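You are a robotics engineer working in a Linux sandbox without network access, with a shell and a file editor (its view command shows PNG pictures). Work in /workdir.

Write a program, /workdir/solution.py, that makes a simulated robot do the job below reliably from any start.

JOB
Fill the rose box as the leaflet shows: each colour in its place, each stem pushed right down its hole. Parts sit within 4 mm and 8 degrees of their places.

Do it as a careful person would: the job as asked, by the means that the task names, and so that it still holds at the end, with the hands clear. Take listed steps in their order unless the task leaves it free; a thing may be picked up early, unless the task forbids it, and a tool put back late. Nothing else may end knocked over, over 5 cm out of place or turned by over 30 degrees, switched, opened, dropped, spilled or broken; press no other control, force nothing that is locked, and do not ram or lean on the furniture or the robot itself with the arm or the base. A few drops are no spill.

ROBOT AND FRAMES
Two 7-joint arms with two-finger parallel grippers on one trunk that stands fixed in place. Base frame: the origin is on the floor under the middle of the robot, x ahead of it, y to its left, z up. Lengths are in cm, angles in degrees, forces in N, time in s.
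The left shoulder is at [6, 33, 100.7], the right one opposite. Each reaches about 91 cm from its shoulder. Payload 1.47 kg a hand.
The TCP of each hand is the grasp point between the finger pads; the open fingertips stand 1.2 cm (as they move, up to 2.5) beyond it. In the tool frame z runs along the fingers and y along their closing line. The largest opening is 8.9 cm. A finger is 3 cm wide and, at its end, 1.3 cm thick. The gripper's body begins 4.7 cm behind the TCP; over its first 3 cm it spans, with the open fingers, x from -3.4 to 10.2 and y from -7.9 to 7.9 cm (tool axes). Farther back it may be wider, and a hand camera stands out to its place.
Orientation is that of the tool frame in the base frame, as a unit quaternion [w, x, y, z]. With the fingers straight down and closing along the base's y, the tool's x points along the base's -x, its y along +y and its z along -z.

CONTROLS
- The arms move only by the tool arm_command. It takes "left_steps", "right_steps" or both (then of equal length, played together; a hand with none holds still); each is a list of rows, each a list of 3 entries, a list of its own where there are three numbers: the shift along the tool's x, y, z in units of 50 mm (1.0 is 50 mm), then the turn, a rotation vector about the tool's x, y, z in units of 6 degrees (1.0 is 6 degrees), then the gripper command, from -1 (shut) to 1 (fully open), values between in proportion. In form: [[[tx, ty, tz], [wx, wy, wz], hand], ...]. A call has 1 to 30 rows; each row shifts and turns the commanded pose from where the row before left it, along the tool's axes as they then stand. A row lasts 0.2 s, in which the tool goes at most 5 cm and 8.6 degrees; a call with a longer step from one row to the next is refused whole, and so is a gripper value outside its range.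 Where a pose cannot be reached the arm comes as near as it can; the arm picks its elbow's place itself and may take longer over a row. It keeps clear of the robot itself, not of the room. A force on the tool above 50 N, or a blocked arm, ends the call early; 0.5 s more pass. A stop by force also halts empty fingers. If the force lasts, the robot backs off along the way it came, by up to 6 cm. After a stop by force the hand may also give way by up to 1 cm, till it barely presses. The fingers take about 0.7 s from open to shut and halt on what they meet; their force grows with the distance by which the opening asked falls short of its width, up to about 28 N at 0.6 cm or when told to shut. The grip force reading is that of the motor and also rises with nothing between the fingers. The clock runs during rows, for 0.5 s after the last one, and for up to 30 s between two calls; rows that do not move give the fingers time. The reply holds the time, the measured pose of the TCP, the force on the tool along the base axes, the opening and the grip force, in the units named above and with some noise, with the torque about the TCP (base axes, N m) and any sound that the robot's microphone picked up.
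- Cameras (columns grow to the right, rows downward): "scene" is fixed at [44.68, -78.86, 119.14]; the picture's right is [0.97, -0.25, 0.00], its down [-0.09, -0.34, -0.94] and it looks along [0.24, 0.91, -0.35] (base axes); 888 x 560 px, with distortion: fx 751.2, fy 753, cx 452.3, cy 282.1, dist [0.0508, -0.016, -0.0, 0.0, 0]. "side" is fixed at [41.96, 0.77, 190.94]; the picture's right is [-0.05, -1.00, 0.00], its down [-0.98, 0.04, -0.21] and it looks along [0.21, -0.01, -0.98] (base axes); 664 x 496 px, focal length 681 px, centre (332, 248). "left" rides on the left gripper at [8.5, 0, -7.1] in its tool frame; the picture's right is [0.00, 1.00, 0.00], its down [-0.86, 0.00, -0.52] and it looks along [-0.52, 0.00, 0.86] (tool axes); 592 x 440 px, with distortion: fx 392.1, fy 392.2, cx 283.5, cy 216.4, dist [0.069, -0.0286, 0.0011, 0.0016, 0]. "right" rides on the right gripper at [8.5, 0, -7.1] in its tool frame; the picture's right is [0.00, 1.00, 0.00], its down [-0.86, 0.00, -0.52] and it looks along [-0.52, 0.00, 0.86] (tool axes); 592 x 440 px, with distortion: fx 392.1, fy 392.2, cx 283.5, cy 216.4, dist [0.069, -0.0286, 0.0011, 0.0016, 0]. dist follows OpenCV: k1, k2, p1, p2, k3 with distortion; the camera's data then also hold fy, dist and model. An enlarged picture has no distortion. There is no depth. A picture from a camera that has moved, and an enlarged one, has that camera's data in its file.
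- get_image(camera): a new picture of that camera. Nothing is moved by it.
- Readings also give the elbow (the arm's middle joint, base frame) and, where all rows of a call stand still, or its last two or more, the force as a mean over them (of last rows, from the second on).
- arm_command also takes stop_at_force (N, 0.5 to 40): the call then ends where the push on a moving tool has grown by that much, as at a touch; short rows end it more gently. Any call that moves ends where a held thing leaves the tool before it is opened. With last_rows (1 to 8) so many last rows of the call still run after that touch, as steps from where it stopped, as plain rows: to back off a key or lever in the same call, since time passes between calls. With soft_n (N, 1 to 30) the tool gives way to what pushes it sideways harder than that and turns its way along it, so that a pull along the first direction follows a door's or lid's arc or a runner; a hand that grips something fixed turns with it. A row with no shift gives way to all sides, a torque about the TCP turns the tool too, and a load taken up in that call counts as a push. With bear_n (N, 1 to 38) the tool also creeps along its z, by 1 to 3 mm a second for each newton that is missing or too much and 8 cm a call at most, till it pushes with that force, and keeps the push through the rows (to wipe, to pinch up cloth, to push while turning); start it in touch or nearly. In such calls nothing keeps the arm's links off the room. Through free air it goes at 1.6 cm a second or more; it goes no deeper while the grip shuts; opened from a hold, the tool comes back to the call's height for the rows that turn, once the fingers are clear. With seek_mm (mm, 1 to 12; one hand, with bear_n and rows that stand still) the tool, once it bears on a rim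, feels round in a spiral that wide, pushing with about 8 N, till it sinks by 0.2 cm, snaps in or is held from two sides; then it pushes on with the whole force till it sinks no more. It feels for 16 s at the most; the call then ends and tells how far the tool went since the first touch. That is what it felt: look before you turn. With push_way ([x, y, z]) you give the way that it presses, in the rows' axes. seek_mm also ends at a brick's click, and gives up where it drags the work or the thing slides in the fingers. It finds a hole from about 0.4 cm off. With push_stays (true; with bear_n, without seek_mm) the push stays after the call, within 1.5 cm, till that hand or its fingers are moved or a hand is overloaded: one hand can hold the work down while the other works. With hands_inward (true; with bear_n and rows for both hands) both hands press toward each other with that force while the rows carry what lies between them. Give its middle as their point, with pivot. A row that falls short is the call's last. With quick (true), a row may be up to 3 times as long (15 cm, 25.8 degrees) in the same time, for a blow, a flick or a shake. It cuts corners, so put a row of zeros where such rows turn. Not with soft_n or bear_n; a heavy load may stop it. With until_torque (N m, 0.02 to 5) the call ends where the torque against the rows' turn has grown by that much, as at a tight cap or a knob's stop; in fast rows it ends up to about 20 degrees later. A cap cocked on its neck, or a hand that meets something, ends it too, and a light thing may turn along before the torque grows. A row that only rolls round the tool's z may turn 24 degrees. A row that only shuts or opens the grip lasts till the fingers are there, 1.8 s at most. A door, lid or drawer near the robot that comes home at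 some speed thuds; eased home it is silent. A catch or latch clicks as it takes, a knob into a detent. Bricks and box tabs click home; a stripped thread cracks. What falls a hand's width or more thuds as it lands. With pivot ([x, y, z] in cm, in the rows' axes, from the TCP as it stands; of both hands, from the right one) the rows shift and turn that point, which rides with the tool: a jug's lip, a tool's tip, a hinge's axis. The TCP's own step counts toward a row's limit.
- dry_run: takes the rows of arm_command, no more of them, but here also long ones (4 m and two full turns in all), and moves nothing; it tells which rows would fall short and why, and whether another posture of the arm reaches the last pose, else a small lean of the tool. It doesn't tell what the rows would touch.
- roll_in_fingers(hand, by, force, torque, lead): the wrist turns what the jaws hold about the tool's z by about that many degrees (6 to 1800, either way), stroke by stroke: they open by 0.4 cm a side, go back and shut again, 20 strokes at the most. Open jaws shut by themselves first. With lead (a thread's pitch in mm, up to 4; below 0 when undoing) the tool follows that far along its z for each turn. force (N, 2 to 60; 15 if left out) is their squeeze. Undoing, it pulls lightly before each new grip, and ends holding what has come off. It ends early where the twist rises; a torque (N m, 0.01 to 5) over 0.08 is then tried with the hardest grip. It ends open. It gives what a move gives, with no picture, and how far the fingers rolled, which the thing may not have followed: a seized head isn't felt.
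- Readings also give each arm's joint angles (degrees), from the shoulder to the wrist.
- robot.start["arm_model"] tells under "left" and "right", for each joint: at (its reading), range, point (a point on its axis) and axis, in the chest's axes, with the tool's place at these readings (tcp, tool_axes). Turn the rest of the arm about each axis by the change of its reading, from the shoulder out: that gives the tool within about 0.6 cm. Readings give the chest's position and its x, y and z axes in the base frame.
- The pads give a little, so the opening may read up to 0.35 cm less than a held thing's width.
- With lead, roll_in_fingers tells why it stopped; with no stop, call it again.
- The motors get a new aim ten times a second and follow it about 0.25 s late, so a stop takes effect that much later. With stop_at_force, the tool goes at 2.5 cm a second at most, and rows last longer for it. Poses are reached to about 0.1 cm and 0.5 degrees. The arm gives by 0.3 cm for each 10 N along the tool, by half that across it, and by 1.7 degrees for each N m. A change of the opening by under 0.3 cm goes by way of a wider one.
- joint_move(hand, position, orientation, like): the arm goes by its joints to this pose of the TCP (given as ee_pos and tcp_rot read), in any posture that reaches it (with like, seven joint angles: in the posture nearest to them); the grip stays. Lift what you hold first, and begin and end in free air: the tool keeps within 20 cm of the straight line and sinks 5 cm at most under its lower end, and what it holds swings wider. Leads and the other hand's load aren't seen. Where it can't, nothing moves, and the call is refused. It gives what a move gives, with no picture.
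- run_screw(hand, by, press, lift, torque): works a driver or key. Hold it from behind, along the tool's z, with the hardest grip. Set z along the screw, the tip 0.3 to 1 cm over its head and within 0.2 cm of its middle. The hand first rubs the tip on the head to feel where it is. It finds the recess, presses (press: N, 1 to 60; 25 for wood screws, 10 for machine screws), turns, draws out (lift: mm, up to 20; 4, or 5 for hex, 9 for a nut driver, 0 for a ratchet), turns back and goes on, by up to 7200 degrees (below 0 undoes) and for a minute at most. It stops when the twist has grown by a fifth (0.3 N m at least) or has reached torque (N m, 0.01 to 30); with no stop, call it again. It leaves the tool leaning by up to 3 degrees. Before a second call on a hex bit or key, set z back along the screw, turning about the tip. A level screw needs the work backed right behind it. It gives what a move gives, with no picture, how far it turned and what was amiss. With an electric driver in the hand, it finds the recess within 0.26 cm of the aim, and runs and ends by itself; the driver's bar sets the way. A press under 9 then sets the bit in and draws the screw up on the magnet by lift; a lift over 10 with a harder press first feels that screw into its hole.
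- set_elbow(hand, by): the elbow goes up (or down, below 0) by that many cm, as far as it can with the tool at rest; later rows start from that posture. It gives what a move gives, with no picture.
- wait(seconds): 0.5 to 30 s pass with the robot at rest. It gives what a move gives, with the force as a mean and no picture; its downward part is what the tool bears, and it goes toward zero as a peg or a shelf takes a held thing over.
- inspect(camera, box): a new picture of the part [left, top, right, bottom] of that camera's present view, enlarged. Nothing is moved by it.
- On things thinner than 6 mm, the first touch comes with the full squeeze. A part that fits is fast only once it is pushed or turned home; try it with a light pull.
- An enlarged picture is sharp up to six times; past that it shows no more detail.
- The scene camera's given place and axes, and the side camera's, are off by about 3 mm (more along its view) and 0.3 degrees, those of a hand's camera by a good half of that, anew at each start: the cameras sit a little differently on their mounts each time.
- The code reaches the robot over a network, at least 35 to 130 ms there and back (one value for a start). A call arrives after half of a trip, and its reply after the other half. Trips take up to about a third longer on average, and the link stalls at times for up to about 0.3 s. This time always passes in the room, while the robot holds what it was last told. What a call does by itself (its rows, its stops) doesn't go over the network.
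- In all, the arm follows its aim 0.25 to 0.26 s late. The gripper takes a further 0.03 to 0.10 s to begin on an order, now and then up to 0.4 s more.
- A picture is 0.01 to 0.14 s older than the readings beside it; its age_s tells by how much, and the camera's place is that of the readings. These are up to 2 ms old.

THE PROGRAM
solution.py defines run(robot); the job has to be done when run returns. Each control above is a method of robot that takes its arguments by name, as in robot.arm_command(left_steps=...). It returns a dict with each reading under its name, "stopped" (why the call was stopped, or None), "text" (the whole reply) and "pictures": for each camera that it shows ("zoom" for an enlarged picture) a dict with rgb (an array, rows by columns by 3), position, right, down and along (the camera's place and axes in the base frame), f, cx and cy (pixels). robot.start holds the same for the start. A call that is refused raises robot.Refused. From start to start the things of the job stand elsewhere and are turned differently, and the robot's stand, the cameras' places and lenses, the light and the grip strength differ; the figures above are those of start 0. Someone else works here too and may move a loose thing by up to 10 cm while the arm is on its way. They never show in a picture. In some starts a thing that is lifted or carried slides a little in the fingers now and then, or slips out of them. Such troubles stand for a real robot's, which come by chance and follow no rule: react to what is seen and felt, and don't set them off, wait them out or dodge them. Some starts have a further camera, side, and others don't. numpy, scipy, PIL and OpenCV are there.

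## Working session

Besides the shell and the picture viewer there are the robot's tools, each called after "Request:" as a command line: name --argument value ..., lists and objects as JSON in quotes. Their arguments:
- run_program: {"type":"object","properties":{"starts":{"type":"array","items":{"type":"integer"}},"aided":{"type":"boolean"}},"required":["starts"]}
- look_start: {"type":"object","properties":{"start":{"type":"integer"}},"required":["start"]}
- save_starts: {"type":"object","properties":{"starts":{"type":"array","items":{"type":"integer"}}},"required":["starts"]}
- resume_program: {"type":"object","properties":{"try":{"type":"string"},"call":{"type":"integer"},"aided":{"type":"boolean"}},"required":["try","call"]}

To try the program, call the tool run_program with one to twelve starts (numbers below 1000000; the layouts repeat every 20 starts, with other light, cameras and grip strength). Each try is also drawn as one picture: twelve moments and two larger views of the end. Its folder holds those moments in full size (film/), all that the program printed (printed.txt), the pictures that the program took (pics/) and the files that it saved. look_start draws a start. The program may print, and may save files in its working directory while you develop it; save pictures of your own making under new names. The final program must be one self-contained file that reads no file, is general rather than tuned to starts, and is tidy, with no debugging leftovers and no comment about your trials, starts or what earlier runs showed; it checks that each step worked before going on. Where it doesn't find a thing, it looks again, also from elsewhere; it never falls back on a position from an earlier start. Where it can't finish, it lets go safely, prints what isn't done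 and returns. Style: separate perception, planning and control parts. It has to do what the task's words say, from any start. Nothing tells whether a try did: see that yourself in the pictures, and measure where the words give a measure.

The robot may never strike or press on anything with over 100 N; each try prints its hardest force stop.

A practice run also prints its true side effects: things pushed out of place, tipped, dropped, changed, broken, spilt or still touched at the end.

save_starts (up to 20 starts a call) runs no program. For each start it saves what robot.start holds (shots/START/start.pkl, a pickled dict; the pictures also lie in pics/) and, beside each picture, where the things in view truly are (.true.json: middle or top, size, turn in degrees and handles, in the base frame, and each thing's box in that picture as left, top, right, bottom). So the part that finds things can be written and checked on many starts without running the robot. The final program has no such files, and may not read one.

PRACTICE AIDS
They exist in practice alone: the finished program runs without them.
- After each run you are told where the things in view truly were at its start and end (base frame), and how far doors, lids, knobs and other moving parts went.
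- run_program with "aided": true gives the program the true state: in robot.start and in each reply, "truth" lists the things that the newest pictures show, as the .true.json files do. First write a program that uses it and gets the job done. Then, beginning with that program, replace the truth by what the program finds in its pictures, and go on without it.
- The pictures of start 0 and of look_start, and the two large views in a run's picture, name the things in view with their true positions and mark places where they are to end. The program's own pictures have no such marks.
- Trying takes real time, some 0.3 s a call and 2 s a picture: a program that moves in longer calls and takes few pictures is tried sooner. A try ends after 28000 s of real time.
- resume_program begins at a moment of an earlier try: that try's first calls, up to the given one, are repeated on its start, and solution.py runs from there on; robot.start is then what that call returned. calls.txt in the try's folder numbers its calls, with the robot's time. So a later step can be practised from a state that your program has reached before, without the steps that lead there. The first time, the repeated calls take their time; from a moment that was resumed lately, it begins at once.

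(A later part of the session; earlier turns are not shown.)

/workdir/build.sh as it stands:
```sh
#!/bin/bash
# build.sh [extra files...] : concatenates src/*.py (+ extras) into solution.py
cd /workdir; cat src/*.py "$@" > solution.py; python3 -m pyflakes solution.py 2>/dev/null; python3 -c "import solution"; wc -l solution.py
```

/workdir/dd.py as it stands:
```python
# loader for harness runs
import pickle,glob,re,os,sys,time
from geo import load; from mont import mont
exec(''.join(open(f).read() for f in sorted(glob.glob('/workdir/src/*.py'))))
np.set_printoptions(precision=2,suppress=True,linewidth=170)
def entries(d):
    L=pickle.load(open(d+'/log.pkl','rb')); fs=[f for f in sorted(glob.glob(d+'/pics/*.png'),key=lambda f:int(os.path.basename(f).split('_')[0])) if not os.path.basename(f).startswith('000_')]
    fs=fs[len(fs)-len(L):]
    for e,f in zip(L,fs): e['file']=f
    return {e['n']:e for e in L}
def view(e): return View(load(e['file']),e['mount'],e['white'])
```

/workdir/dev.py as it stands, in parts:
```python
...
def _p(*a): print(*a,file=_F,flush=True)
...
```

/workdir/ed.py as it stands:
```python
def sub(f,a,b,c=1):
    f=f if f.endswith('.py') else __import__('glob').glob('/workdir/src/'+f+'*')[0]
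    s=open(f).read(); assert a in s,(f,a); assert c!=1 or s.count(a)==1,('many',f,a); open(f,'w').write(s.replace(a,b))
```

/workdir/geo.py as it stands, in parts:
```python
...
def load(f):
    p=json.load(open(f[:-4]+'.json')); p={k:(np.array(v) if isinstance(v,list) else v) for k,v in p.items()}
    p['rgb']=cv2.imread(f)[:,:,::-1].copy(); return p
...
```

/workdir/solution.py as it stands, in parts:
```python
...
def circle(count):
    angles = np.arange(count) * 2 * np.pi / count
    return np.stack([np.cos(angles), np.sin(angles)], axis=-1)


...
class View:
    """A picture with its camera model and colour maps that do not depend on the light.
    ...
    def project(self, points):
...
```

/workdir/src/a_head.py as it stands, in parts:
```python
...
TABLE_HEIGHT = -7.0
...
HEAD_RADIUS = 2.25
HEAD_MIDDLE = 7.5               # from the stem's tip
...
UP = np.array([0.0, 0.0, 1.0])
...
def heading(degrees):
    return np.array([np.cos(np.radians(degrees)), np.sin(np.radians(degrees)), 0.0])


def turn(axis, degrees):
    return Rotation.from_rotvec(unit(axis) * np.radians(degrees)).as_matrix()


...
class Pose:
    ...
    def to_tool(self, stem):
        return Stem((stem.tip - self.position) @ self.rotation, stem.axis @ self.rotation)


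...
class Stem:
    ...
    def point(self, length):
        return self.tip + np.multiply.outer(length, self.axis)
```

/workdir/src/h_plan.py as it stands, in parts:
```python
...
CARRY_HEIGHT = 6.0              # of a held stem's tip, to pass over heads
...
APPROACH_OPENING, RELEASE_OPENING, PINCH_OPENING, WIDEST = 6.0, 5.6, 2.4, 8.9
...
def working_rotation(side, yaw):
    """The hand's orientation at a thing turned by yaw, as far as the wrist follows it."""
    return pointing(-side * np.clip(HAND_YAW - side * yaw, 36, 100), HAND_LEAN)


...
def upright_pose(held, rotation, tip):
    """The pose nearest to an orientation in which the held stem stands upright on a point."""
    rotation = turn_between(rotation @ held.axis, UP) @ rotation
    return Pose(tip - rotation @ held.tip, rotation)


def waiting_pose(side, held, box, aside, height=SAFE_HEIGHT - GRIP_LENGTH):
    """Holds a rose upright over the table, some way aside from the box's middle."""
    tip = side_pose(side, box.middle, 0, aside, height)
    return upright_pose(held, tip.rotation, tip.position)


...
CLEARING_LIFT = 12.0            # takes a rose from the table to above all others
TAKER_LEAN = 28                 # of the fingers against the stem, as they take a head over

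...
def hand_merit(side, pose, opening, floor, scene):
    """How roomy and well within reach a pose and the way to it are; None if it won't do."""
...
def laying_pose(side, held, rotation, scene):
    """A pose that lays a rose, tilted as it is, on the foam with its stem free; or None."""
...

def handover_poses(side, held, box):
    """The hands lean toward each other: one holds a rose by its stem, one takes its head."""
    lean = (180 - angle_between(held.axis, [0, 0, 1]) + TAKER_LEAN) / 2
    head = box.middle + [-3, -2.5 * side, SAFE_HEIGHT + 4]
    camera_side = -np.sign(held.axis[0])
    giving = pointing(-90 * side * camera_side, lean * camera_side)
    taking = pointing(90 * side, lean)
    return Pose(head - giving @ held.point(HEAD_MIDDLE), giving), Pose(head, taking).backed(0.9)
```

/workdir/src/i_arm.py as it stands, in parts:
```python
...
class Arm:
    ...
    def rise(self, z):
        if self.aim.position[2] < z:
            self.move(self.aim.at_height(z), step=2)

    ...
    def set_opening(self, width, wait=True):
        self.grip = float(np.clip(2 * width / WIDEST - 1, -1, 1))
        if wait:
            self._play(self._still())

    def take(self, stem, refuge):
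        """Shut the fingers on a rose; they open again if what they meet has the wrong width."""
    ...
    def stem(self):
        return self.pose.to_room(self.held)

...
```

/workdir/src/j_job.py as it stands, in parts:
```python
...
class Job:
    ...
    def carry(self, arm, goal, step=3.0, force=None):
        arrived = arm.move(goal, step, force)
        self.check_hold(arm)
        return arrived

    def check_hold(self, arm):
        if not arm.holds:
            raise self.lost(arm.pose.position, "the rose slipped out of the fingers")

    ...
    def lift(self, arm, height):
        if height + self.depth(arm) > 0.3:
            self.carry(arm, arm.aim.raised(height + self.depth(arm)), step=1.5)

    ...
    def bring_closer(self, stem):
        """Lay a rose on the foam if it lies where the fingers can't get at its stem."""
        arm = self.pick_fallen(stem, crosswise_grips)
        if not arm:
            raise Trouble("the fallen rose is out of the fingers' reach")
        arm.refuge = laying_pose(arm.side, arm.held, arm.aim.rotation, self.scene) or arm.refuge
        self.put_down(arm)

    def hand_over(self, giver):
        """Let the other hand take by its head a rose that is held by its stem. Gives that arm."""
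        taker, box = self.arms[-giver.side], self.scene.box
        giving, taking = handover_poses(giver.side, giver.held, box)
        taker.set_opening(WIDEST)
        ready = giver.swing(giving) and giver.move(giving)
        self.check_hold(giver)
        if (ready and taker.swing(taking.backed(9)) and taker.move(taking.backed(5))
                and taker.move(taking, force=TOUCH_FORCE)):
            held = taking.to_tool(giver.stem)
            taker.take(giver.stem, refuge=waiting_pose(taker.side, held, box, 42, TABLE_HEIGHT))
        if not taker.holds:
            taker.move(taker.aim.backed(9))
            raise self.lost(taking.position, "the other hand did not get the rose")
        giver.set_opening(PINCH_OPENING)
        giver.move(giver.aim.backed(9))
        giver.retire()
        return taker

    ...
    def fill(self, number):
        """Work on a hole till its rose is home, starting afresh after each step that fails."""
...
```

```bash
cd /workdir && cat dev.py; echo -----; cat x3.py; echo -----; cat x7.py; echo -----; cat t34.py; echo ----; cat rec.sh; cat ed.py; ls runs | tail -30
```

```text
# ===================== development harness =====================
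import pickle as _pk, traceback as _tb, time as _time
_LOG=[]; _F=None; _S={'n':0,'truth':None}
def _p(*a): print(*a,file=_F,flush=True)
def _fmt(x):
    if isinstance(x,View): return 'View#%s'%x.picture.get('_n')
    if isinstance(x,Arm): return x.hand
    if isinstance(x,(Job,Scout,Scene)): return ''
    if isinstance(x,(list,tuple)): return '['+' '.join(_fmt(i) for i in x)+']'
    if isinstance(x,Head): return f'{x.colour}{np.round(x.middle,2)}'
    if isinstance(x,Box): return f'Box{np.round(x.middle,2)}/{x.yaw:.1f}'
    if isinstance(x,Stem): return f'Stem{np.round(x.tip,2)}{np.round(np.degrees(x.axis[:2]),1)}z{x.axis[2]:.2f}'
    if isinstance(x,Pose): return f'Pose{np.round(x.position,2)}'
    if isinstance(x,dict): return str({k:_fmt(v) for k,v in x.items()})
    if isinstance(x,np.ndarray): return str(np.round(x,2))
    if isinstance(x,float): return '%.2f'%x
    return str(x)
def _wrapf(name):
    if name not in globals(): return
    f=globals()[name]
    def g(*a,**k):
        r=f(*a,**k); _p('   ~',name,_fmt(a[:1]),'->',_fmt(r)); return r
    globals()[name]=g
def _wrapm(cls,name):
    if not hasattr(cls,name): return
    f=getattr(cls,name)
    def g(self,*a,**k):
        _p('>',name,_fmt(a))
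        try: r=f(self,*a,**k)
        except Exception as e: _p('<!',name,repr(e)); raise
        if r is not None and _fmt(r): _p('<',name,_fmt(r))
        return r
    setattr(cls,name,g)
class _Proxy:
    def __init__(s,r): s._r=r; s.start=r.start; s.Refused=r.Refused
    def __getattr__(s,name):
        f=getattr(s._r,name)
        def g(**k):
            drop='_before' in globals() and _before(s._r,name,k)
            _S['n']+=1
            n=_S['n']
            try: r=f(**k)
            except s.Refused as e: _p(n,'REFUSED',name,e); raise
            if drop: r=f(**{drop:[[[0,0,0],[0,0,0],-1]]}); _p('DROPPED')
            if r.get('truth'): _S['truth']=r['truth']
            if name in('get_image','inspect'):
                for p in r['pictures'].values(): p['_n']=n
                a=_S['job'].arms[SIDES[k['camera']]]; sc=_S['job'].scene
                _LOG.append(dict(n=n,hand=k['camera'],zoom=name=='inspect',mount=a.mount,white=a.white,pose=(a.pose.position,a.pose.rotation),box=sc and (sc.box.middle,sc.box.yaw),truth=r.get('truth')))
                if r.get('truth') and name=='get_image':
                    t=[t for t in r['truth'] if t['name'].endswith('rose') and t['tilt']>4]
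                    if t: _p('   T',n,[(t['name'][0],t['centre'],t['yaw'],t['tilt']) for t in t])
            elif name=='dry_run': _p(n,'dry_run',r['text'][:300].replace('\n',' '))
            else:
                h=k.get('hand') or ('left' if 'left_steps' in k else 'right')
                snd=[l for l in r['text'].split('\n') if 'sound' in l.lower() or 'heard' in l.lower() or 'thud' in l or 'click' in l]
                st=r.get('stopped'); st=st and ('FORCE' if 'as much as' in st else st[:150])
                _p(n,h[0],name[:5],r['clock'],r[h+'_ee_pos'],'F',r[h+'_ft_force'],'op',r[h+'_opening'],r[h+'_finger_force'],'j',r[h+'_joint angles'] if name=='joint_move' else r[h+'_joint angles'][6],st or '',*snd)
            return r
        return g
_hip=head_in_place
def head_in_place(view,stem,hole):
    a,b=(np.median(view.sample(view.tones,p)[:,0]) for p in(round_points(view, stem.point(HEAD_MIDDLE - 1.7), 0.35 * DISC),round_points(view, hole, 1.4 * circle(12))))
    r=_hip(view,stem,hole); _p('   HIP %.2f %.2f %.2f'%(a-b,a,b),r); return r
_run=run
def run(robot):
    global _F
    _F=open('log.txt','w'); np.set_printoptions(precision=2,suppress=True,linewidth=200)
    for n in 'fit_box find_box foam_height calibrate find_heads read_leaflet measure_stem head_spin find_fallen seated_head laying_pose'.split(): _wrapf(n)
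    for n in 'survey search_box search_leaflet choose_rose count_all look_for_fallen search_lost'.split(): _wrapm(Scout,n)
    for n in 'pick bring_over follow_box sight_stem insert let_go fill push_home recover push_out pick_fallen bring_closer hand_over free_hands put_down'.split(): _wrapm(Job,n)
    _wrapm(Scene,'carry_height')
    init=Scout.__init__
    def init2(self,r): init(self,r); _S['job']=self
    Scout.__init__=init2
    try: _run(_Proxy(robot))
    except Exception: _p(_tb.format_exc()); print(_tb.format_exc()[-600:])
    finally: _pk.dump(_LOG,open('log.pkl','wb'))
-----

# deliberate drops while lifting, carrying or hovering
_D={'rng':None,'todo':None,'mode':None}
_bring=Job.bring_over
def _bring2(self,arm,number):
    if _D['rng'] is None:
        _D['rng']=np.random.default_rng(int(abs(arm.robot.start['left_ee_pos'][0])*1000+arm.robot.start['pictures']['left']['f']*10)+SEED)
        _D['todo']=set(_D['rng'].choice(8,NDROP,replace=False))
    _D['mode']=_D['rng'].choice(['carry','carry','carry','lift','hover']) if number in _D['todo'] else None
    if _D['mode']: print('drop',number+1,_D['mode'])
    _D['todo'].discard(number)
    _bring(self,arm,number)
    if _D['mode']=='hover':
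        _D['mode']=None
        arm.set_opening(5.8); arm.set_opening(0); _p('DROPPED'); self.check_hold(arm)
Job.bring_over=_bring2
def _before(robot,name,k):
    if name!='arm_command' or _D['mode'] not in('carry','lift'): return
    key='left_steps' if 'left_steps' in k else 'right_steps'
    rows=k[key]
    level=np.hypot(*(_S['job'].arms[SIDES[key[:-6]]].aim.rotation@rows[0][0])[:2])>.2
    if rows[0][2]!=-1 or len(rows)<3 or level!=(_D['mode']=='carry'): return
    r=_D['rng'].integers(0,len(rows)-1) if level else len(rows)-_D['rng'].integers(1,3)
    for row in rows[r:]: row[2]=0.3
    del rows[r+3:]
    _D['mode']=None
    return key
SEED=1; NDROP=3
-----

# deliberate miss with a loose grip, so that the head rides up
_D={'todo':{0,2,7,5}}
_ins=Job.insert
def _ins2(self,arm,number):
    if number not in _D['todo']: return _ins(self,arm,number)
    _D['todo'].discard(number)
    arm.held=Stem(arm.held.tip+np.array([.55,0,0])@arm.pose.rotation*(1 if number%2 else -1),arm.held.axis)
    for height in (1.2,0.5,0.0): self.carry(arm,self.tip_pose(arm,number,height))
    g=2*(arm.opening+.04)/WIDEST-1
    arm.grip=g; arm._play(arm._still()*2)
    rows=arm._rows(self.tip_pose(arm,number,-2),.5); arm._play(rows+[[[0,0,0],[0,0,0],-1]],stop_at_force=12); arm.aim=arm.pose
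    arm.set_opening(0); self.check_hold(arm)
    r=self.depth(arm) > 1.2 and head_in_place(arm.look(), arm.stem, self.scene.box.holes[number])
    print('ride',number+1,round(self.depth(arm),2),r); return r
Job.insert=_ins2
-----
from t31 import *
for k in(2,7):
  sc=scene_at(66,k); t=time.time()
  for x,y in((52,0),(56,8),(79,-5),(81,7),(84,-3),(84,-24),(82,-57)):
    row=[]
    for h in range(0,360,60):
        s=lying(x,y,h,66)
        if not free(s,sc): continue
        if plan_grips(setting_grips,s,sc): row.append('S'); continue
        g=plan_grips(crosswise_grips,s,sc)
        if not g: row.append('-'); continue
        side,grip,_=g[0]; held=grip.to_tool(s); p=laying_pose(side,held,grip.rotation,sc)
        row.append('c' if not p else 'C+' if plan_grips(setting_grips,p.to_room(held),sc) else 'C-')
    print(k,x,y,row)
  print(time.time()-t)
----
#!/bin/bash
for d in runs/$1_*; do echo == $d; awk '/> recover/{c=1} /> choose_rose/{c=0} c' $d/log.txt | grep -v -E "fit_box|> look_for|< look_for|< search_lost|> search_lost|find_heads" | awk '/   T /{k=$0; sub(/   T [0-9]+ /,"",k); if(k==p) next; p=k} /> push_out/{s=1} /< push_out/{s=0} /arm_c|joint/{if(!s) next} {print}' | grep -v -E "measure_stem|> sight_stem|> insert|True|carry_height|bring_over|let_go|> pick_fallen|> hand_over|<! recover|free_hands" | sed 's/~ find_fallen \[\[View#\([0-9]*\)[^>]*>/ff \1/' | cut -c1-150; done
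def sub(f,a,b,c=1):
    f=f if f.endswith('.py') else __import__('glob').glob('/workdir/src/'+f+'*')[0]
    s=open(f).read(); assert a in s,(f,a); assert c!=1 or s.count(a)==1,('many',f,a); open(f,'w').write(s.replace(a,b))
020_start9
021_start4
021_start6
021_start9
022_start6
023_start11
023_start4
023_start6
023_start9
024_start11
024_start2
024_start6
025_start32
025_start33
025_start34
025_start35
025_start36
025_start37
025_start38
025_start39
025_start40
025_start41
025_start42
025_start43
026_start36
026_start43
027_start43
028_start43
029_start36
029_start43
```

```bash
cd /workdir && cat t31.py; diff <(cat src_v2/h_plan.py) src/h_plan.py | head -150; time python3 t34.py
```

```text
from dd import *
def scene_at(x,k):
    box=Box(np.array([x,0,81.]),0); sc=Scene(box,box); sc.open_holes=list(FILLING_ORDER[k:])
    sc.stock=[Head(np.array([x+a,s*(23.7+b),82.7]),'red') for s in(1,-1) for a in(4,-4) for b in(3.75,-3.75)]
    sc.note_stands(); sc.stock=sc.stock[1:4]+sc.stock[5:]
    return sc
def lying(x,y,h,bx):
    z=74.8 if abs(x-bx)<10.5 and abs(y)<31 else 74
    a=heading(h)*np.cos(np.radians(15))+UP*np.sin(np.radians(15))
    return Stem(np.array([x,y,z+2.2])-7.5*a,a)
def free(st,sc):
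    P=st.point(np.linspace(0,9,10)); r=np.array([.3]*6+[2,2.3,2.3,1.5])
    return not any(b.covers(p,h+q) for p,q in zip(P,r) for b,h in[(sc.box,BOX_HALF)]+[(s,STAND_HALF) for s in sc.stands])
if __name__=='__main__':
    bx=67; sc=scene_at(bx,2)
    t=time.time()
    for x in (52,56,78,81,84,87):
        row=[]
        for y in (0,8,16,24,32,40):
            S=[lying(x,y,h,bx) for h in range(0,360,45)]; S=[s for s in S if free(s,sc)]
            row.append('%d/%d'%(sum(bool(plan_fallen_grips(s,sc)) for s in S),len(S)))
        print(x,row)
    print(time.time()-t)
42a43,45
>     def off_the_stands(self, point):
>         return not any(stand.covers(point, STAND_HALF) for stand in self.stands)
> 
144a148
> CLEARING_LIFT = 12.0            # takes a rose from the table to above all others
206,207c210,211
< def fallen_grips(stem):
<     """Poses and openings to grip a loose rose by its head or to pinch its stem."""
---
> def setting_grips(stem):
>     """Poses and openings that take a loose rose from the top of its head, or pinch its stem."""
223,224c227,259
< def plan_fallen_grips(stem, scene):
<     """The sides, poses and openings of the grips that are free and in reach, the best first."""
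---
> def crosswise_grips(stem):
>     """Poses and openings that take a rose across its head, only to lay it in a better place."""
>     for yaw, lean in product(range(0, 360, 15), range(-42, 43, 6)):
>         grip = Pose(stem.point(HEAD_MIDDLE), pointing(yaw, lean)).backed(1.6)
>         _, along_closing, along_fingers = stem.axis @ grip.rotation
>         if abs(along_closing) < 0.7 and abs(along_fingers) < 0.8:
>             yield grip, APPROACH_OPENING
> 
> 
> def overhead(pose, box):
>     """Where the way down to a pose begins: above it, and drawn back to spare the arm's reach."""
>     lifted = pose.raised(CLEARING_LIFT)
>     return lifted.backed(max(box.foam_z + SAFE_HEIGHT - lifted.position[2], 0))
> 
> 
> def hand_merit(side, pose, opening, floor, scene):
>     """How roomy and well within reach a pose and the way to it are; None if it won't do."""
>     reach = min(spare_reach(side, pose), spare_reach(side, pose.raised(CLEARING_LIFT)))
>     if reach < 0.5:
>         return None
>     near = pose.backed(4).position
>     way = [*np.linspace(pose.position, near, 3),
>            *np.linspace(near, overhead(pose, scene.box).position, 6)[1:3]]
>     outline = hand_outline(opening) @ pose.rotation.T
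>     room = scene.clearance(np.concatenate([outline + place for place in way]), floor)
>     if room < -0.2:
>         return None
>     return (min(room, 0.7) + min(reach, 6) / 10 - pose.rotation[2, 2]
>             - 0.5 * (abs(posture(side, pose)[6]) > 160))
> 
> 
> def plan_grips(grips, stem, scene):
>     """The sides, poses and openings of those grips that are free and in reach, the best first."""
228,238c263,266
<     for grip, opening in fallen_grips(stem):
<         outline = hand_outline(opening) @ grip.rotation.T
<         swept = np.concatenate([outline + grip.backed(way).position for way in (0, 2, 4)])
<         room = scene.clearance(swept, floor)
<         for side in SIDES.values():
<             reach = min(spare_reach(side, grip), spare_reach(side, grip.at_height(z + SAFE_HEIGHT)))
<             if room > -0.2 and reach > 0.5:
<                 merit = (min(room, 0.7) + min(reach, 6) / 10 - grip.rotation[2, 2]
<                          + 0.3 * (opening == APPROACH_OPENING)
<                          - 0.5 * (abs(posture(side, grip)[6]) > 160))
<                 ranked.append((merit, side, grip, opening))
---
>     for (grip, opening), side in product(grips(stem), SIDES.values()):
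>         merit = hand_merit(side, grip, opening, floor, scene)
>         if merit is not None:
>             ranked.append((merit + 0.3 * (opening == APPROACH_OPENING), side, grip, opening))
241a270,284
> def laying_pose(side, held, rotation, scene):
>     """A pose that lays a rose, tilted as it is, on the foam with its stem free; or None."""
>     ranked = []
>     for number, yaw in product(scene.open_holes, range(0, 360, 15)):
>         turned = turn(UP, yaw) @ rotation
>         head = scene.box.holes[number] + HEAD_RADIUS * UP
>         pose = Pose(head - turned @ held.point(HEAD_MIDDLE), turned)
>         merit = hand_merit(side, pose, RELEASE_OPENING, -np.inf, scene)
>         stem = pose.to_room(held).point(np.arange(STEM_LENGTH + 1))
>         space = min((level_distance(stem, other).min() for other in scene.heads), default=np.inf)
>         if merit is not None and space > HEAD_RADIUS + 0.5:
>             ranked.append((merit + min(space, 8) / 4, pose))
>     return max(ranked, key=lambda choice: choice[0])[1] if ranked else None
> 
> 
247c290,291
<     giving, taking = pointing(-90 * side * camera_side, lean * camera_side), pointing(90 * side, lean)
---
>     giving = pointing(-90 * side * camera_side, lean * camera_side)
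>     taking = pointing(90 * side, lean)
2 52 0 ['S', 'S', 'S', 'S', 'S']
2 56 8 ['S', 'C-', 'S']
2 79 -5 ['-', '-', 'C+', '-', '-']
2 81 7 ['C+', 'C-', 'C+', 'C-', 'C+', 'C-']
2 84 -3 ['C+', 'C+', '-', 'C+', 'C-', '-']
2 84 -24 ['C+', 'C+', 'C-', 'C-', 'S', 'C-']
2 82 -57 ['C+', 'C+', 'S', 'S', 'C-', 'C-']
21.96026921272278
7 52 0 ['S', 'S', 'S', 'S', 'S']
7 56 8 ['S', 'C+', 'S']
7 79 -5 ['-', '-', 'C-', '-', '-']
7 81 7 ['C+', 'C+', 'c', 'c', 'c', 'C-']
7 84 -3 ['c', 'c', '-', 'c', 'c', '-']
7 84 -24 ['c', 'c', 'c', 'c', 'S', 'c']
7 82 -57 ['c', 'c', 'S', 'S', 'c', 'c']
14.390679836273193
real	0m37.135s
user	0m37.185s
sys	0m0.090s
```

View /workdir/start0/pics/000_scene.png

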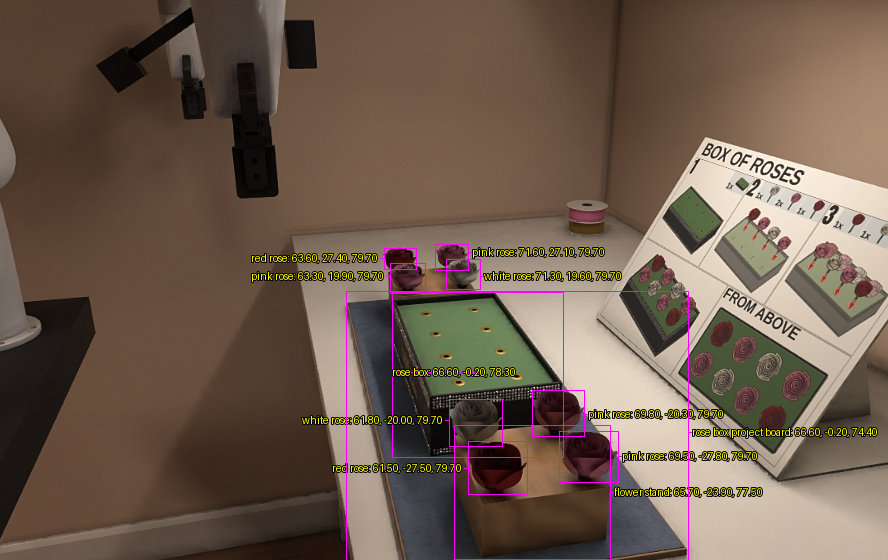

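```bash
cd /workdir && ls shots | head -30 && python3 - <<'E'
import json,glob
for s in range(20):
    fs=glob.glob(f'shots/{s}/**/*.true.json',recursive=True)
    d={}
    for f in fs:
        t=json.load(open(f))
        for o in (t if isinstance(t,list) else t.get('things',t)):
            if isinstance(o,dict) and not o['name'].endswith('rose'): d[o['name']]=o.get('centre') or o.get('top')
    print(s,d)
E
```

```text
0
1
10
11
12
13
14
15
16
17
18
19
2
3
4
5
6
7
8
9
0 {'rose box': [66.6, -0.2, 78.3], 'flower stand': [65.7, -23.9, 77.5], 'rose box project board': [66.6, -0.2, 74.4]}
1 {'rose box': [69.5, 0.4, 78.3], 'flower stand': [69.7, 24.1, 77.5]}
2 {'rose box': [66.6, 0.0, 78.3]}
3 {'rose box': [65.7, 0.1, 78.3]}
4 {'rose box': [67.4, -1.1, 78.3], 'flower stand': [67.5, 22.7, 77.5], 'rose box project board': [67.4, -1.1, 74.4]}
5 {'rose box': [67.2, 0.2, 78.3], 'flower stand': [67.4, 23.9, 77.5]}
6 {'rose box': [64.8, 0.2, 78.3]}
7 {'rose box': [67.9, -0.2, 78.3], 'flower stand': [66.3, 23.5, 77.5], 'rose box project board': [67.9, -0.2, 74.4]}
8 {'rose box': [67.1, -0.6, 78.3]}
9 {'rose box': [70.5, 0.1, 78.3], 'flower stand': [72.0, 23.8, 77.5]}
10 {'rose box': [68.7, -0.4, 78.3]}
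11 {'rose box': [69.6, 0.2, 78.3]}
12 {'rose box': [67.7, -0.1, 78.3]}
13 {'rose box': [66.5, -0.5, 78.3]}
14 {'rose box': [67.3, 0.4, 78.3], 'flower stand': [66.7, 24.1, 77.5]}
15 {'rose box': [67.4, -0.4, 78.3], 'flower stand': [66.1, 23.4, 77.5]}
16 {'rose box': [65.4, -0.7, 78.3]}
17 {'rose box': [67.1, -0.2, 78.3], 'flower stand': [68.1, 23.6, 77.5]}
18 {'rose box': [69.6, 0.0, 78.3]}
19 {'rose box': [66.4, -0.8, 78.3], 'flower stand': [66.8, 23.0, 77.5]}
```

```bash
cd /workdir && python3 - <<'E'
import pickle,cv2,numpy as np,importlib
import solution as S
ims=[]
for s in range(20):
    st=pickle.load(open(f'shots/{s}/start.pkl','rb'))
    p=st['pictures']['scene']; v=S.View(p); im=np.ascontiguousarray(p['rgb'][...,::-1])
    for sd in(1,-1):
        pts=np.c_[np.array([63,sd*42])+9*S.circle(40),np.full(40,74.)]
        px=v.project(pts)
        if np.isfinite(px).all(): cv2.polylines(im,[px.astype(np.int32)],True,(0,255,255),2)
    ims.append(cv2.resize(im,(400,252)))
cv2.imwrite('m.png',np.vstack([np.hstack(ims[i:i+4]) for i in range(0,20,4)]))
E
```

```text
(no output)
```

View /workdir/m.png

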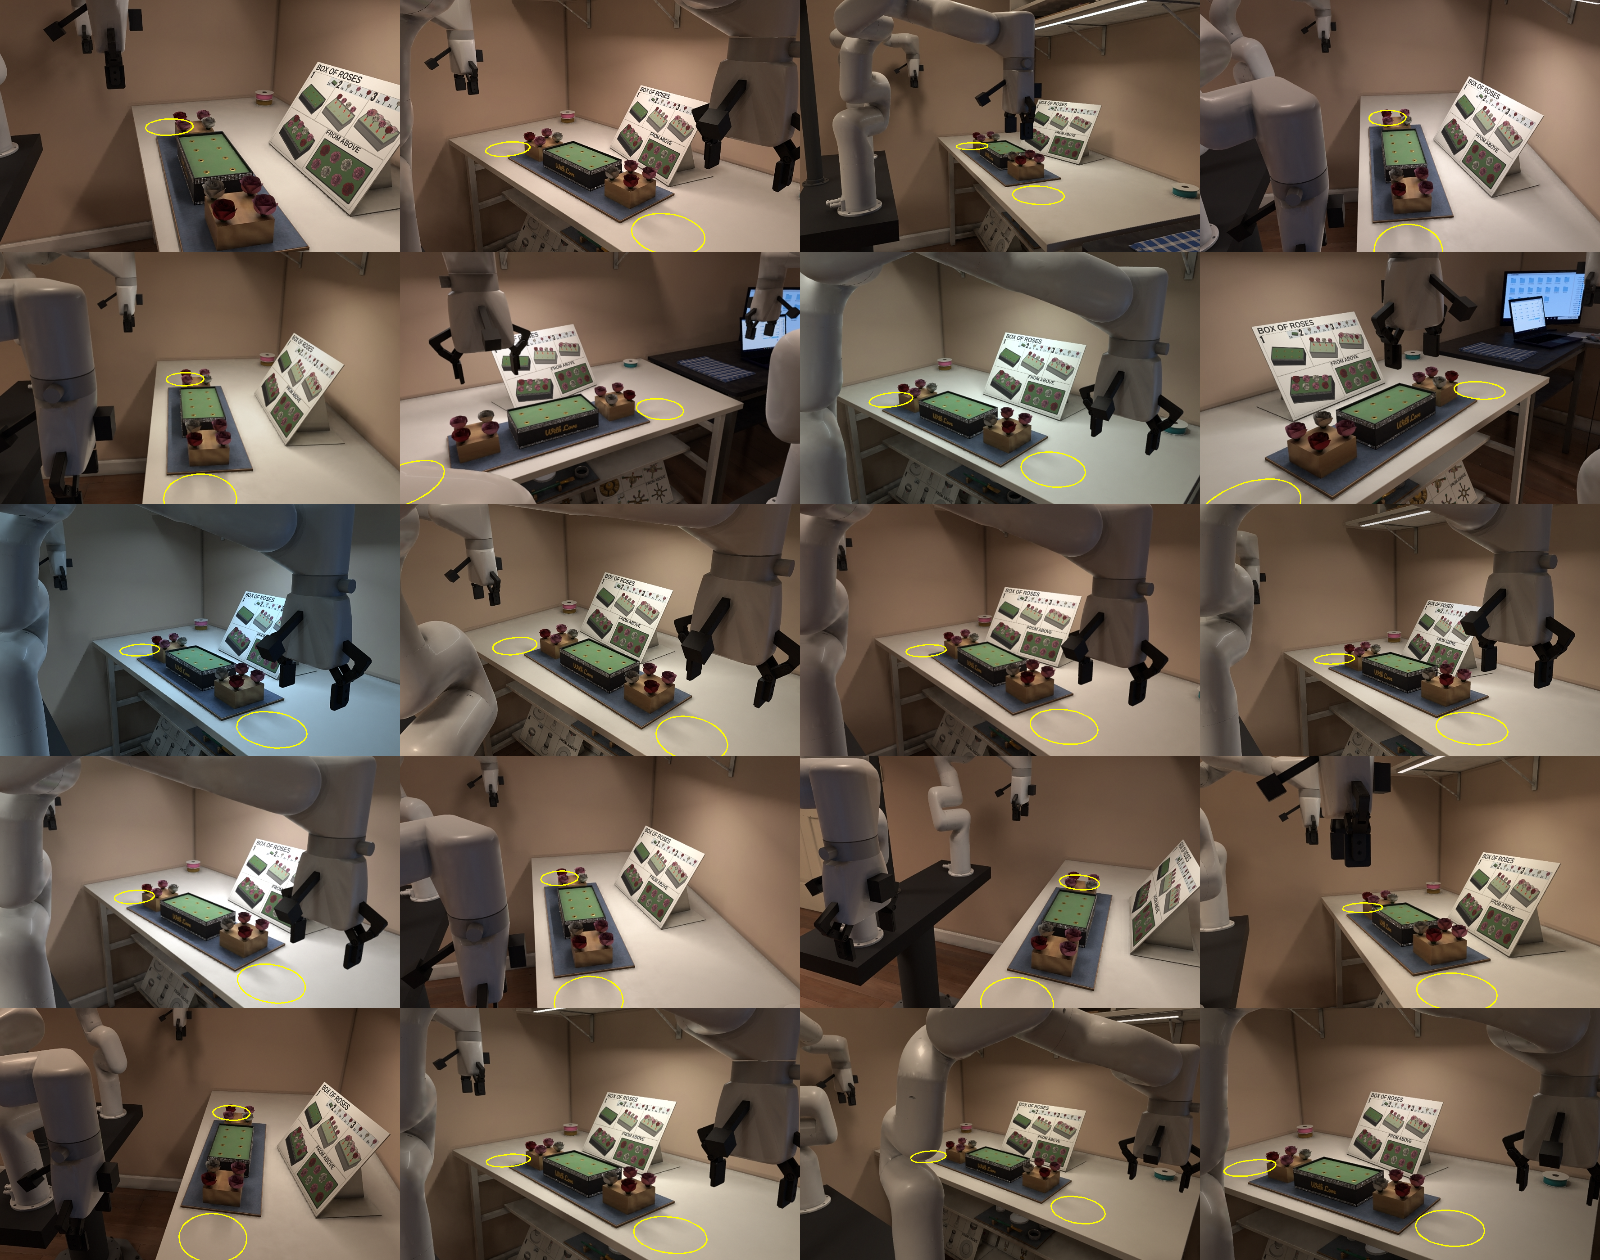

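```bash
cd /workdir && python3 - <<'E'
from ed import sub
s=open('src/h_plan.py').read()
a=s.index('def laying_pose'); b=s.index('def handover_poses')
s=s[:a]+'''def laying_pose(side, held, rotation, scene):
    """The pose that lays a rose, tilted as it is, on the free table beyond the stand; or None."""
    head = scene.first_box.middle + [-2, side * FREE_ASIDE, TABLE_HEIGHT + HEAD_RADIUS]
    ranked = []
    for yaw in range(0, 360, 15):
        turned = turn(UP, yaw) @ rotation
        pose = Pose(head - turned @ held.point(HEAD_MIDDLE), turned)
        merit = hand_merit(side, pose, RELEASE_OPENING, -np.inf, scene)
        if merit is not None:
            ranked.append((merit - side * (turned @ held.axis)[1], pose))
    return max(ranked, key=lambda choice: choice[0])[1] if ranked else None


'''+s[b:]
s=s.replace('''TAKER_LEAN = 28 ''','''FREE_ASIDE = 42                 # so far from the box's middle the table is bare
TAKER_LEAN = 28 ''')
open('src/h_plan.py','w').write(s)
sub('j_','held, box, 42, TABLE_HEIGHT))','held, box, FREE_ASIDE, TABLE_HEIGHT))')
sub('j_','"""Lay a rose on the foam if it lies where the fingers can\'t get at its stem."""','"""Lay a rose in the open if it lies where the fingers can\'t get at its stem."""')
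E
./build.sh; awk 'length>100' src/*.py; cat dd.py | head -20; time python3 t34.py
```

```text
1571 solution.py
            taker.take(giver.stem, refuge=waiting_pose(taker.side, held, box, FREE_ASIDE, TABLE_HEIGHT))
# loader for harness runs
import pickle,glob,re,os,sys,time
from geo import load; from mont import mont
exec(''.join(open(f).read() for f in sorted(glob.glob('/workdir/src/*.py'))))
np.set_printoptions(precision=2,suppress=True,linewidth=170)
def entries(d):
    L=pickle.load(open(d+'/log.pkl','rb')); fs=[f for f in sorted(glob.glob(d+'/pics/*.png'),key=lambda f:int(os.path.basename(f).split('_')[0])) if not os.path.basename(f).startswith('000_')]
    fs=fs[len(fs)-len(L):]
    for e,f in zip(L,fs): e['file']=f
    return {e['n']:e for e in L}
def view(e): return View(load(e['file']),e['mount'],e['white'])
2 52 0 ['S', 'S', 'S', 'S', 'S']
2 56 8 ['S', 'C+', 'S']
2 79 -5 ['-', '-', 'C+', '-', '-']
2 81 7 ['C+', 'C+', 'C+', 'C+', 'C+', 'C+']
2 84 -3 ['C+', 'C+', '-', 'C+', 'C+', '-']
2 84 -24 ['C+', 'C+', 'C+', 'C+', 'S', 'C+']
2 82 -57 ['C+', 'C+', 'S', 'S', 'C+', 'C+']
16.529386281967163
7 52 0 ['S', 'S', 'S', 'S', 'S']
7 56 8 ['S', 'C+', 'S']
7 79 -5 ['-', '-', 'C+', '-', '-']
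7 81 7 ['C+', 'C+', 'C+', 'C+', 'C+', 'C+']
7 84 -3 ['C+', 'C+', '-', 'C+', 'C+', '-']
7 84 -24 ['C+', 'C+', 'C+', 'C+', 'S', 'C+']
7 82 -57 ['C+', 'C+', 'S', 'S', 'C+', 'C+']
22.03248357772827
real	0m39.251s
user	0m39.374s
sys	0m0.068s
```

```bash
cd /workdir && python3 - <<'E'
from ed import sub
sub('j_','''            held = taking.to_tool(giver.stem)
            taker.take(giver.stem, refuge=waiting_pose(taker.side, held, box, FREE_ASIDE, TABLE_HEIGHT))
''','''            held = taking.to_tool(giver.stem)
            taker.take(giver.stem, waiting_pose(taker.side, held, box, FREE_ASIDE, TABLE_HEIGHT))
''')
E
cat > x8.py <<'E'

# deliberate drops behind the box, one per hole, till one is not recovered
_D={'rng':None,'todo':{1,0,2}}
_bring=Job.bring_over
def _bring2(self,arm,number):
    if _D['rng'] is None: _D['rng']=np.random.default_rng(int(abs(arm.robot.start['left_ee_pos'][0])*1000)+SEED)
    if number in _D['todo']:
        _D['todo'].discard(number); r=_D['rng']
        self.lift(arm,CARRY_HEIGHT)
        tip=self.scene.box.middle+[r.uniform(11,14),arm.side*r.uniform(4,26),CARRY_HEIGHT]
        rot=working_rotation(arm.side,0)
        p=upright_pose(arm.held,rot,tip); self.carry(arm,p)
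        p=Pose(p.position-9*UP,turn(heading(r.uniform(60,120)),-12)@p.rotation); self.carry(arm,p,force=5)
        arm.set_opening(6.5); arm.rise(100); arm.set_opening(0); _p('DROPPED'); print('drop',number+1,np.round(tip[:2])); self.check_hold(arm)
    _bring(self,arm,number)
Job.bring_over=_bring2
def _all(self):
    for number in (1,0,2):
        if not self.fill(number): break
        self.scene.open_holes.remove(number)
Job.fill_all=_all
SEED=0
E
./build.sh dev.py x8.py; awk 'length>100' src/*.py
```

```text
1673 solution.py
```

Request:
run_program --starts '[36,43,6]' --aided true

```text
start 36: the program ran to its end; ended at 466 s after 308 calls; force stops 0; side effects: none; picture: runs/030_start36/film.png
truly, at the start (base frame, cm): rose box middle [65.4, -0.7, 78.3], turned -93.0 degrees; red rose middle [60.0, -28.0, 79.7], turned -93.0 degrees; pink rose middle [62.5, 19.4, 79.7], turned -93.0 degrees; white rose middle [70.5, 19.0, 79.7], turned -93.0 degrees; pink rose middle [68.3, -20.9, 79.7], turned -93.0 degrees; pink rose middle [70.8, 26.5, 79.7], turned -93.0 degrees; white rose middle [60.4, -20.5, 79.7], turned -93.0 degrees; pink rose middle [68.0, -28.4, 79.7], turned -93.0 degrees; red rose middle [62.9, 26.9, 79.7], turned -93.0 degrees
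truly, at the end (base frame, cm): rose box middle [65.4, -0.7, 78.3], turned -93.0 degrees; red rose middle [60.0, -28.0, 79.7], turned -93.0 degrees; pink rose middle [68.9, 2.3, 80.5], turned -174.0 degrees; white rose middle [68.5, -4.1, 80.5], turned -93.0 degrees; pink rose middle [68.4, -20.9, 79.7], turned -93.0 degrees; pink rose middle [70.9, 26.5, 79.7], turned -93.0 degrees; white rose middle [76.5, -13.9, 75.9], turned -96.0 degrees; pink rose middle [68.0, -28.4, 79.7], turned -93.0 degrees; red rose middle [69.2, 8.7, 80.5], turned 179.0 degrees; flower stand middle [64.2, -24.5, 77.5], turned -93.0 degrees; flower stand middle [66.7, 23.0, 77.5], turned -93.0 degrees; rose box project board middle [65.4, -0.7, 74.4], turned -93.0 degrees
drop 2 [77. 14.]
Hole 2: the rose slipped out of the fingers.
drop 1 [79. 16.]
Hole 1: the rose slipped out of the fingers.
Hole 1: the fallen rose had to be brought closer first.
Hole 1: the fallen rose had to be brought closer first.
drop 3 [ 78. -14.]
Hole 3: the rose slipped out of the fingers.
Hole 3: the fallen rose is out of the fingers' reach.
Not done: holes 4, 5, 6, 7, 8

start 43: the program ran to its end; ended at 736 s after 538 calls; force stops 0; side effects: none; picture: runs/030_start43/film.png
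truly, at the start (base frame, cm): rose box middle [65.7, 0.1, 78.3], turned -90.0 degrees; red rose middle [61.9, -27.4, 79.7], turned -90.0 degrees; pink rose middle [61.6, 20.1, 79.7], turned -90.0 degrees; white rose middle [69.6, 20.2, 79.7], turned -90.0 degrees; pink rose middle [69.8, -19.8, 79.7], turned -90.0 degrees; pink rose middle [69.6, 27.7, 79.7], turned -90.0 degrees; white rose middle [61.8, -19.9, 79.7], turned -90.0 degrees; pink rose middle [69.9, -27.3, 79.7], turned -90.0 degrees; red rose middle [61.6, 27.6, 79.7], turned -90.0 degrees; flower stand middle [65.6, 23.9, 77.5], turned -90.0 degrees; rose box project board middle [65.7, 0.1, 74.4], turned -90.0 degrees
truly, at the end (base frame, cm): rose box middle [65.8, 0.2, 78.3], turned -90.0 degrees; red rose middle [69.0, 9.8, 80.5], turned -89.0 degrees; pink rose middle [69.0, 3.4, 80.5], turned -166.0 degrees; white rose middle [69.0, -3.0, 80.5], turned -89.0 degrees; pink rose middle [69.8, -19.8, 79.7], turned -90.0 degrees; pink rose middle [69.4, 27.5, 79.7], turned -90.0 degrees; white rose middle [107.5, -10.7, 75.8], turned 125.0 degrees; pink rose middle [69.9, -27.3, 79.7], turned -90.0 degrees; red rose middle [74.9, 8.9, 76.6], turned 149.0 degrees; flower stand middle [65.5, 23.8, 77.5], turned -90.0 degrees; flower stand middle [65.8, -23.6, 77.5], turned -90.0 degrees; rose box project board middle [65.7, 0.1, 74.4], turned -90.0 degrees
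drop 2 [79. 24.]
Hole 2: the rose slipped out of the fingers.
drop 1 [78.  5.]
Hole 1: the rose slipped out of the fingers.
drop 3 [ 78. -24.]
Hole 3: the rose slipped out of the fingers.
Not done: holes 4, 5, 6, 7, 8

start 6: the program ran to its end; ended at 525 s after 370 calls; force stops 0; side effects: none; picture: runs/030_start6/film.png
truly, at the start (base frame, cm): rose box middle [64.8, 0.2, 78.3], turned -90.0 degrees; red rose middle [60.8, -27.3, 79.7], turned -90.0 degrees; pink rose middle [60.8, 20.2, 79.7], turned -90.0 degrees; white rose middle [68.8, 20.2, 79.7], turned -90.0 degrees; pink rose middle [68.8, -19.8, 79.7], turned -90.0 degrees; pink rose middle [68.8, 27.7, 79.7], turned -90.0 degrees; white rose middle [60.8, -19.8, 79.7], turned -90.0 degrees; pink rose middle [68.8, -27.3, 79.7], turned -90.0 degrees; red rose middle [60.8, 27.7, 79.7], turned -90.0 degrees
truly, at the end (base frame, cm): rose box middle [64.9, 0.2, 78.3], turned -90.0 degrees; red rose middle [60.8, -27.3, 79.7], turned -90.0 degrees; pink rose middle [68.1, 3.4, 80.5], turned -40.0 degrees; white rose middle [68.8, 20.2, 79.7], turned -90.0 degrees; pink rose middle [68.8, -19.8, 79.7], turned -90.0 degrees; pink rose middle [68.8, 27.7, 79.7], turned -90.0 degrees; white rose middle [68.1, -3.0, 80.5], turned -148.0 degrees; pink rose middle [68.8, -27.3, 79.7], turned -90.0 degrees; red rose middle [68.2, 9.8, 80.5], turned 129.0 degrees; flower stand middle [64.8, 23.9, 77.5], turned -90.0 degrees; flower stand middle [64.8, -23.5, 77.5], turned -90.0 degrees; rose box project board middle [64.8, 0.2, 74.4], turned -90.0 degrees
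drop 2 [78. 16.]
Hole 2: the rose slipped out of the fingers.
Hole 2: the fallen rose had to be brought closer first.
drop 1 [77. 14.]
Hole 1: the rose slipped out of the fingers.
drop 3 [ 77. -25.]
Hole 3: the rose slipped out of the fingers.
Not done: holes 4, 5, 6, 7, 8
```

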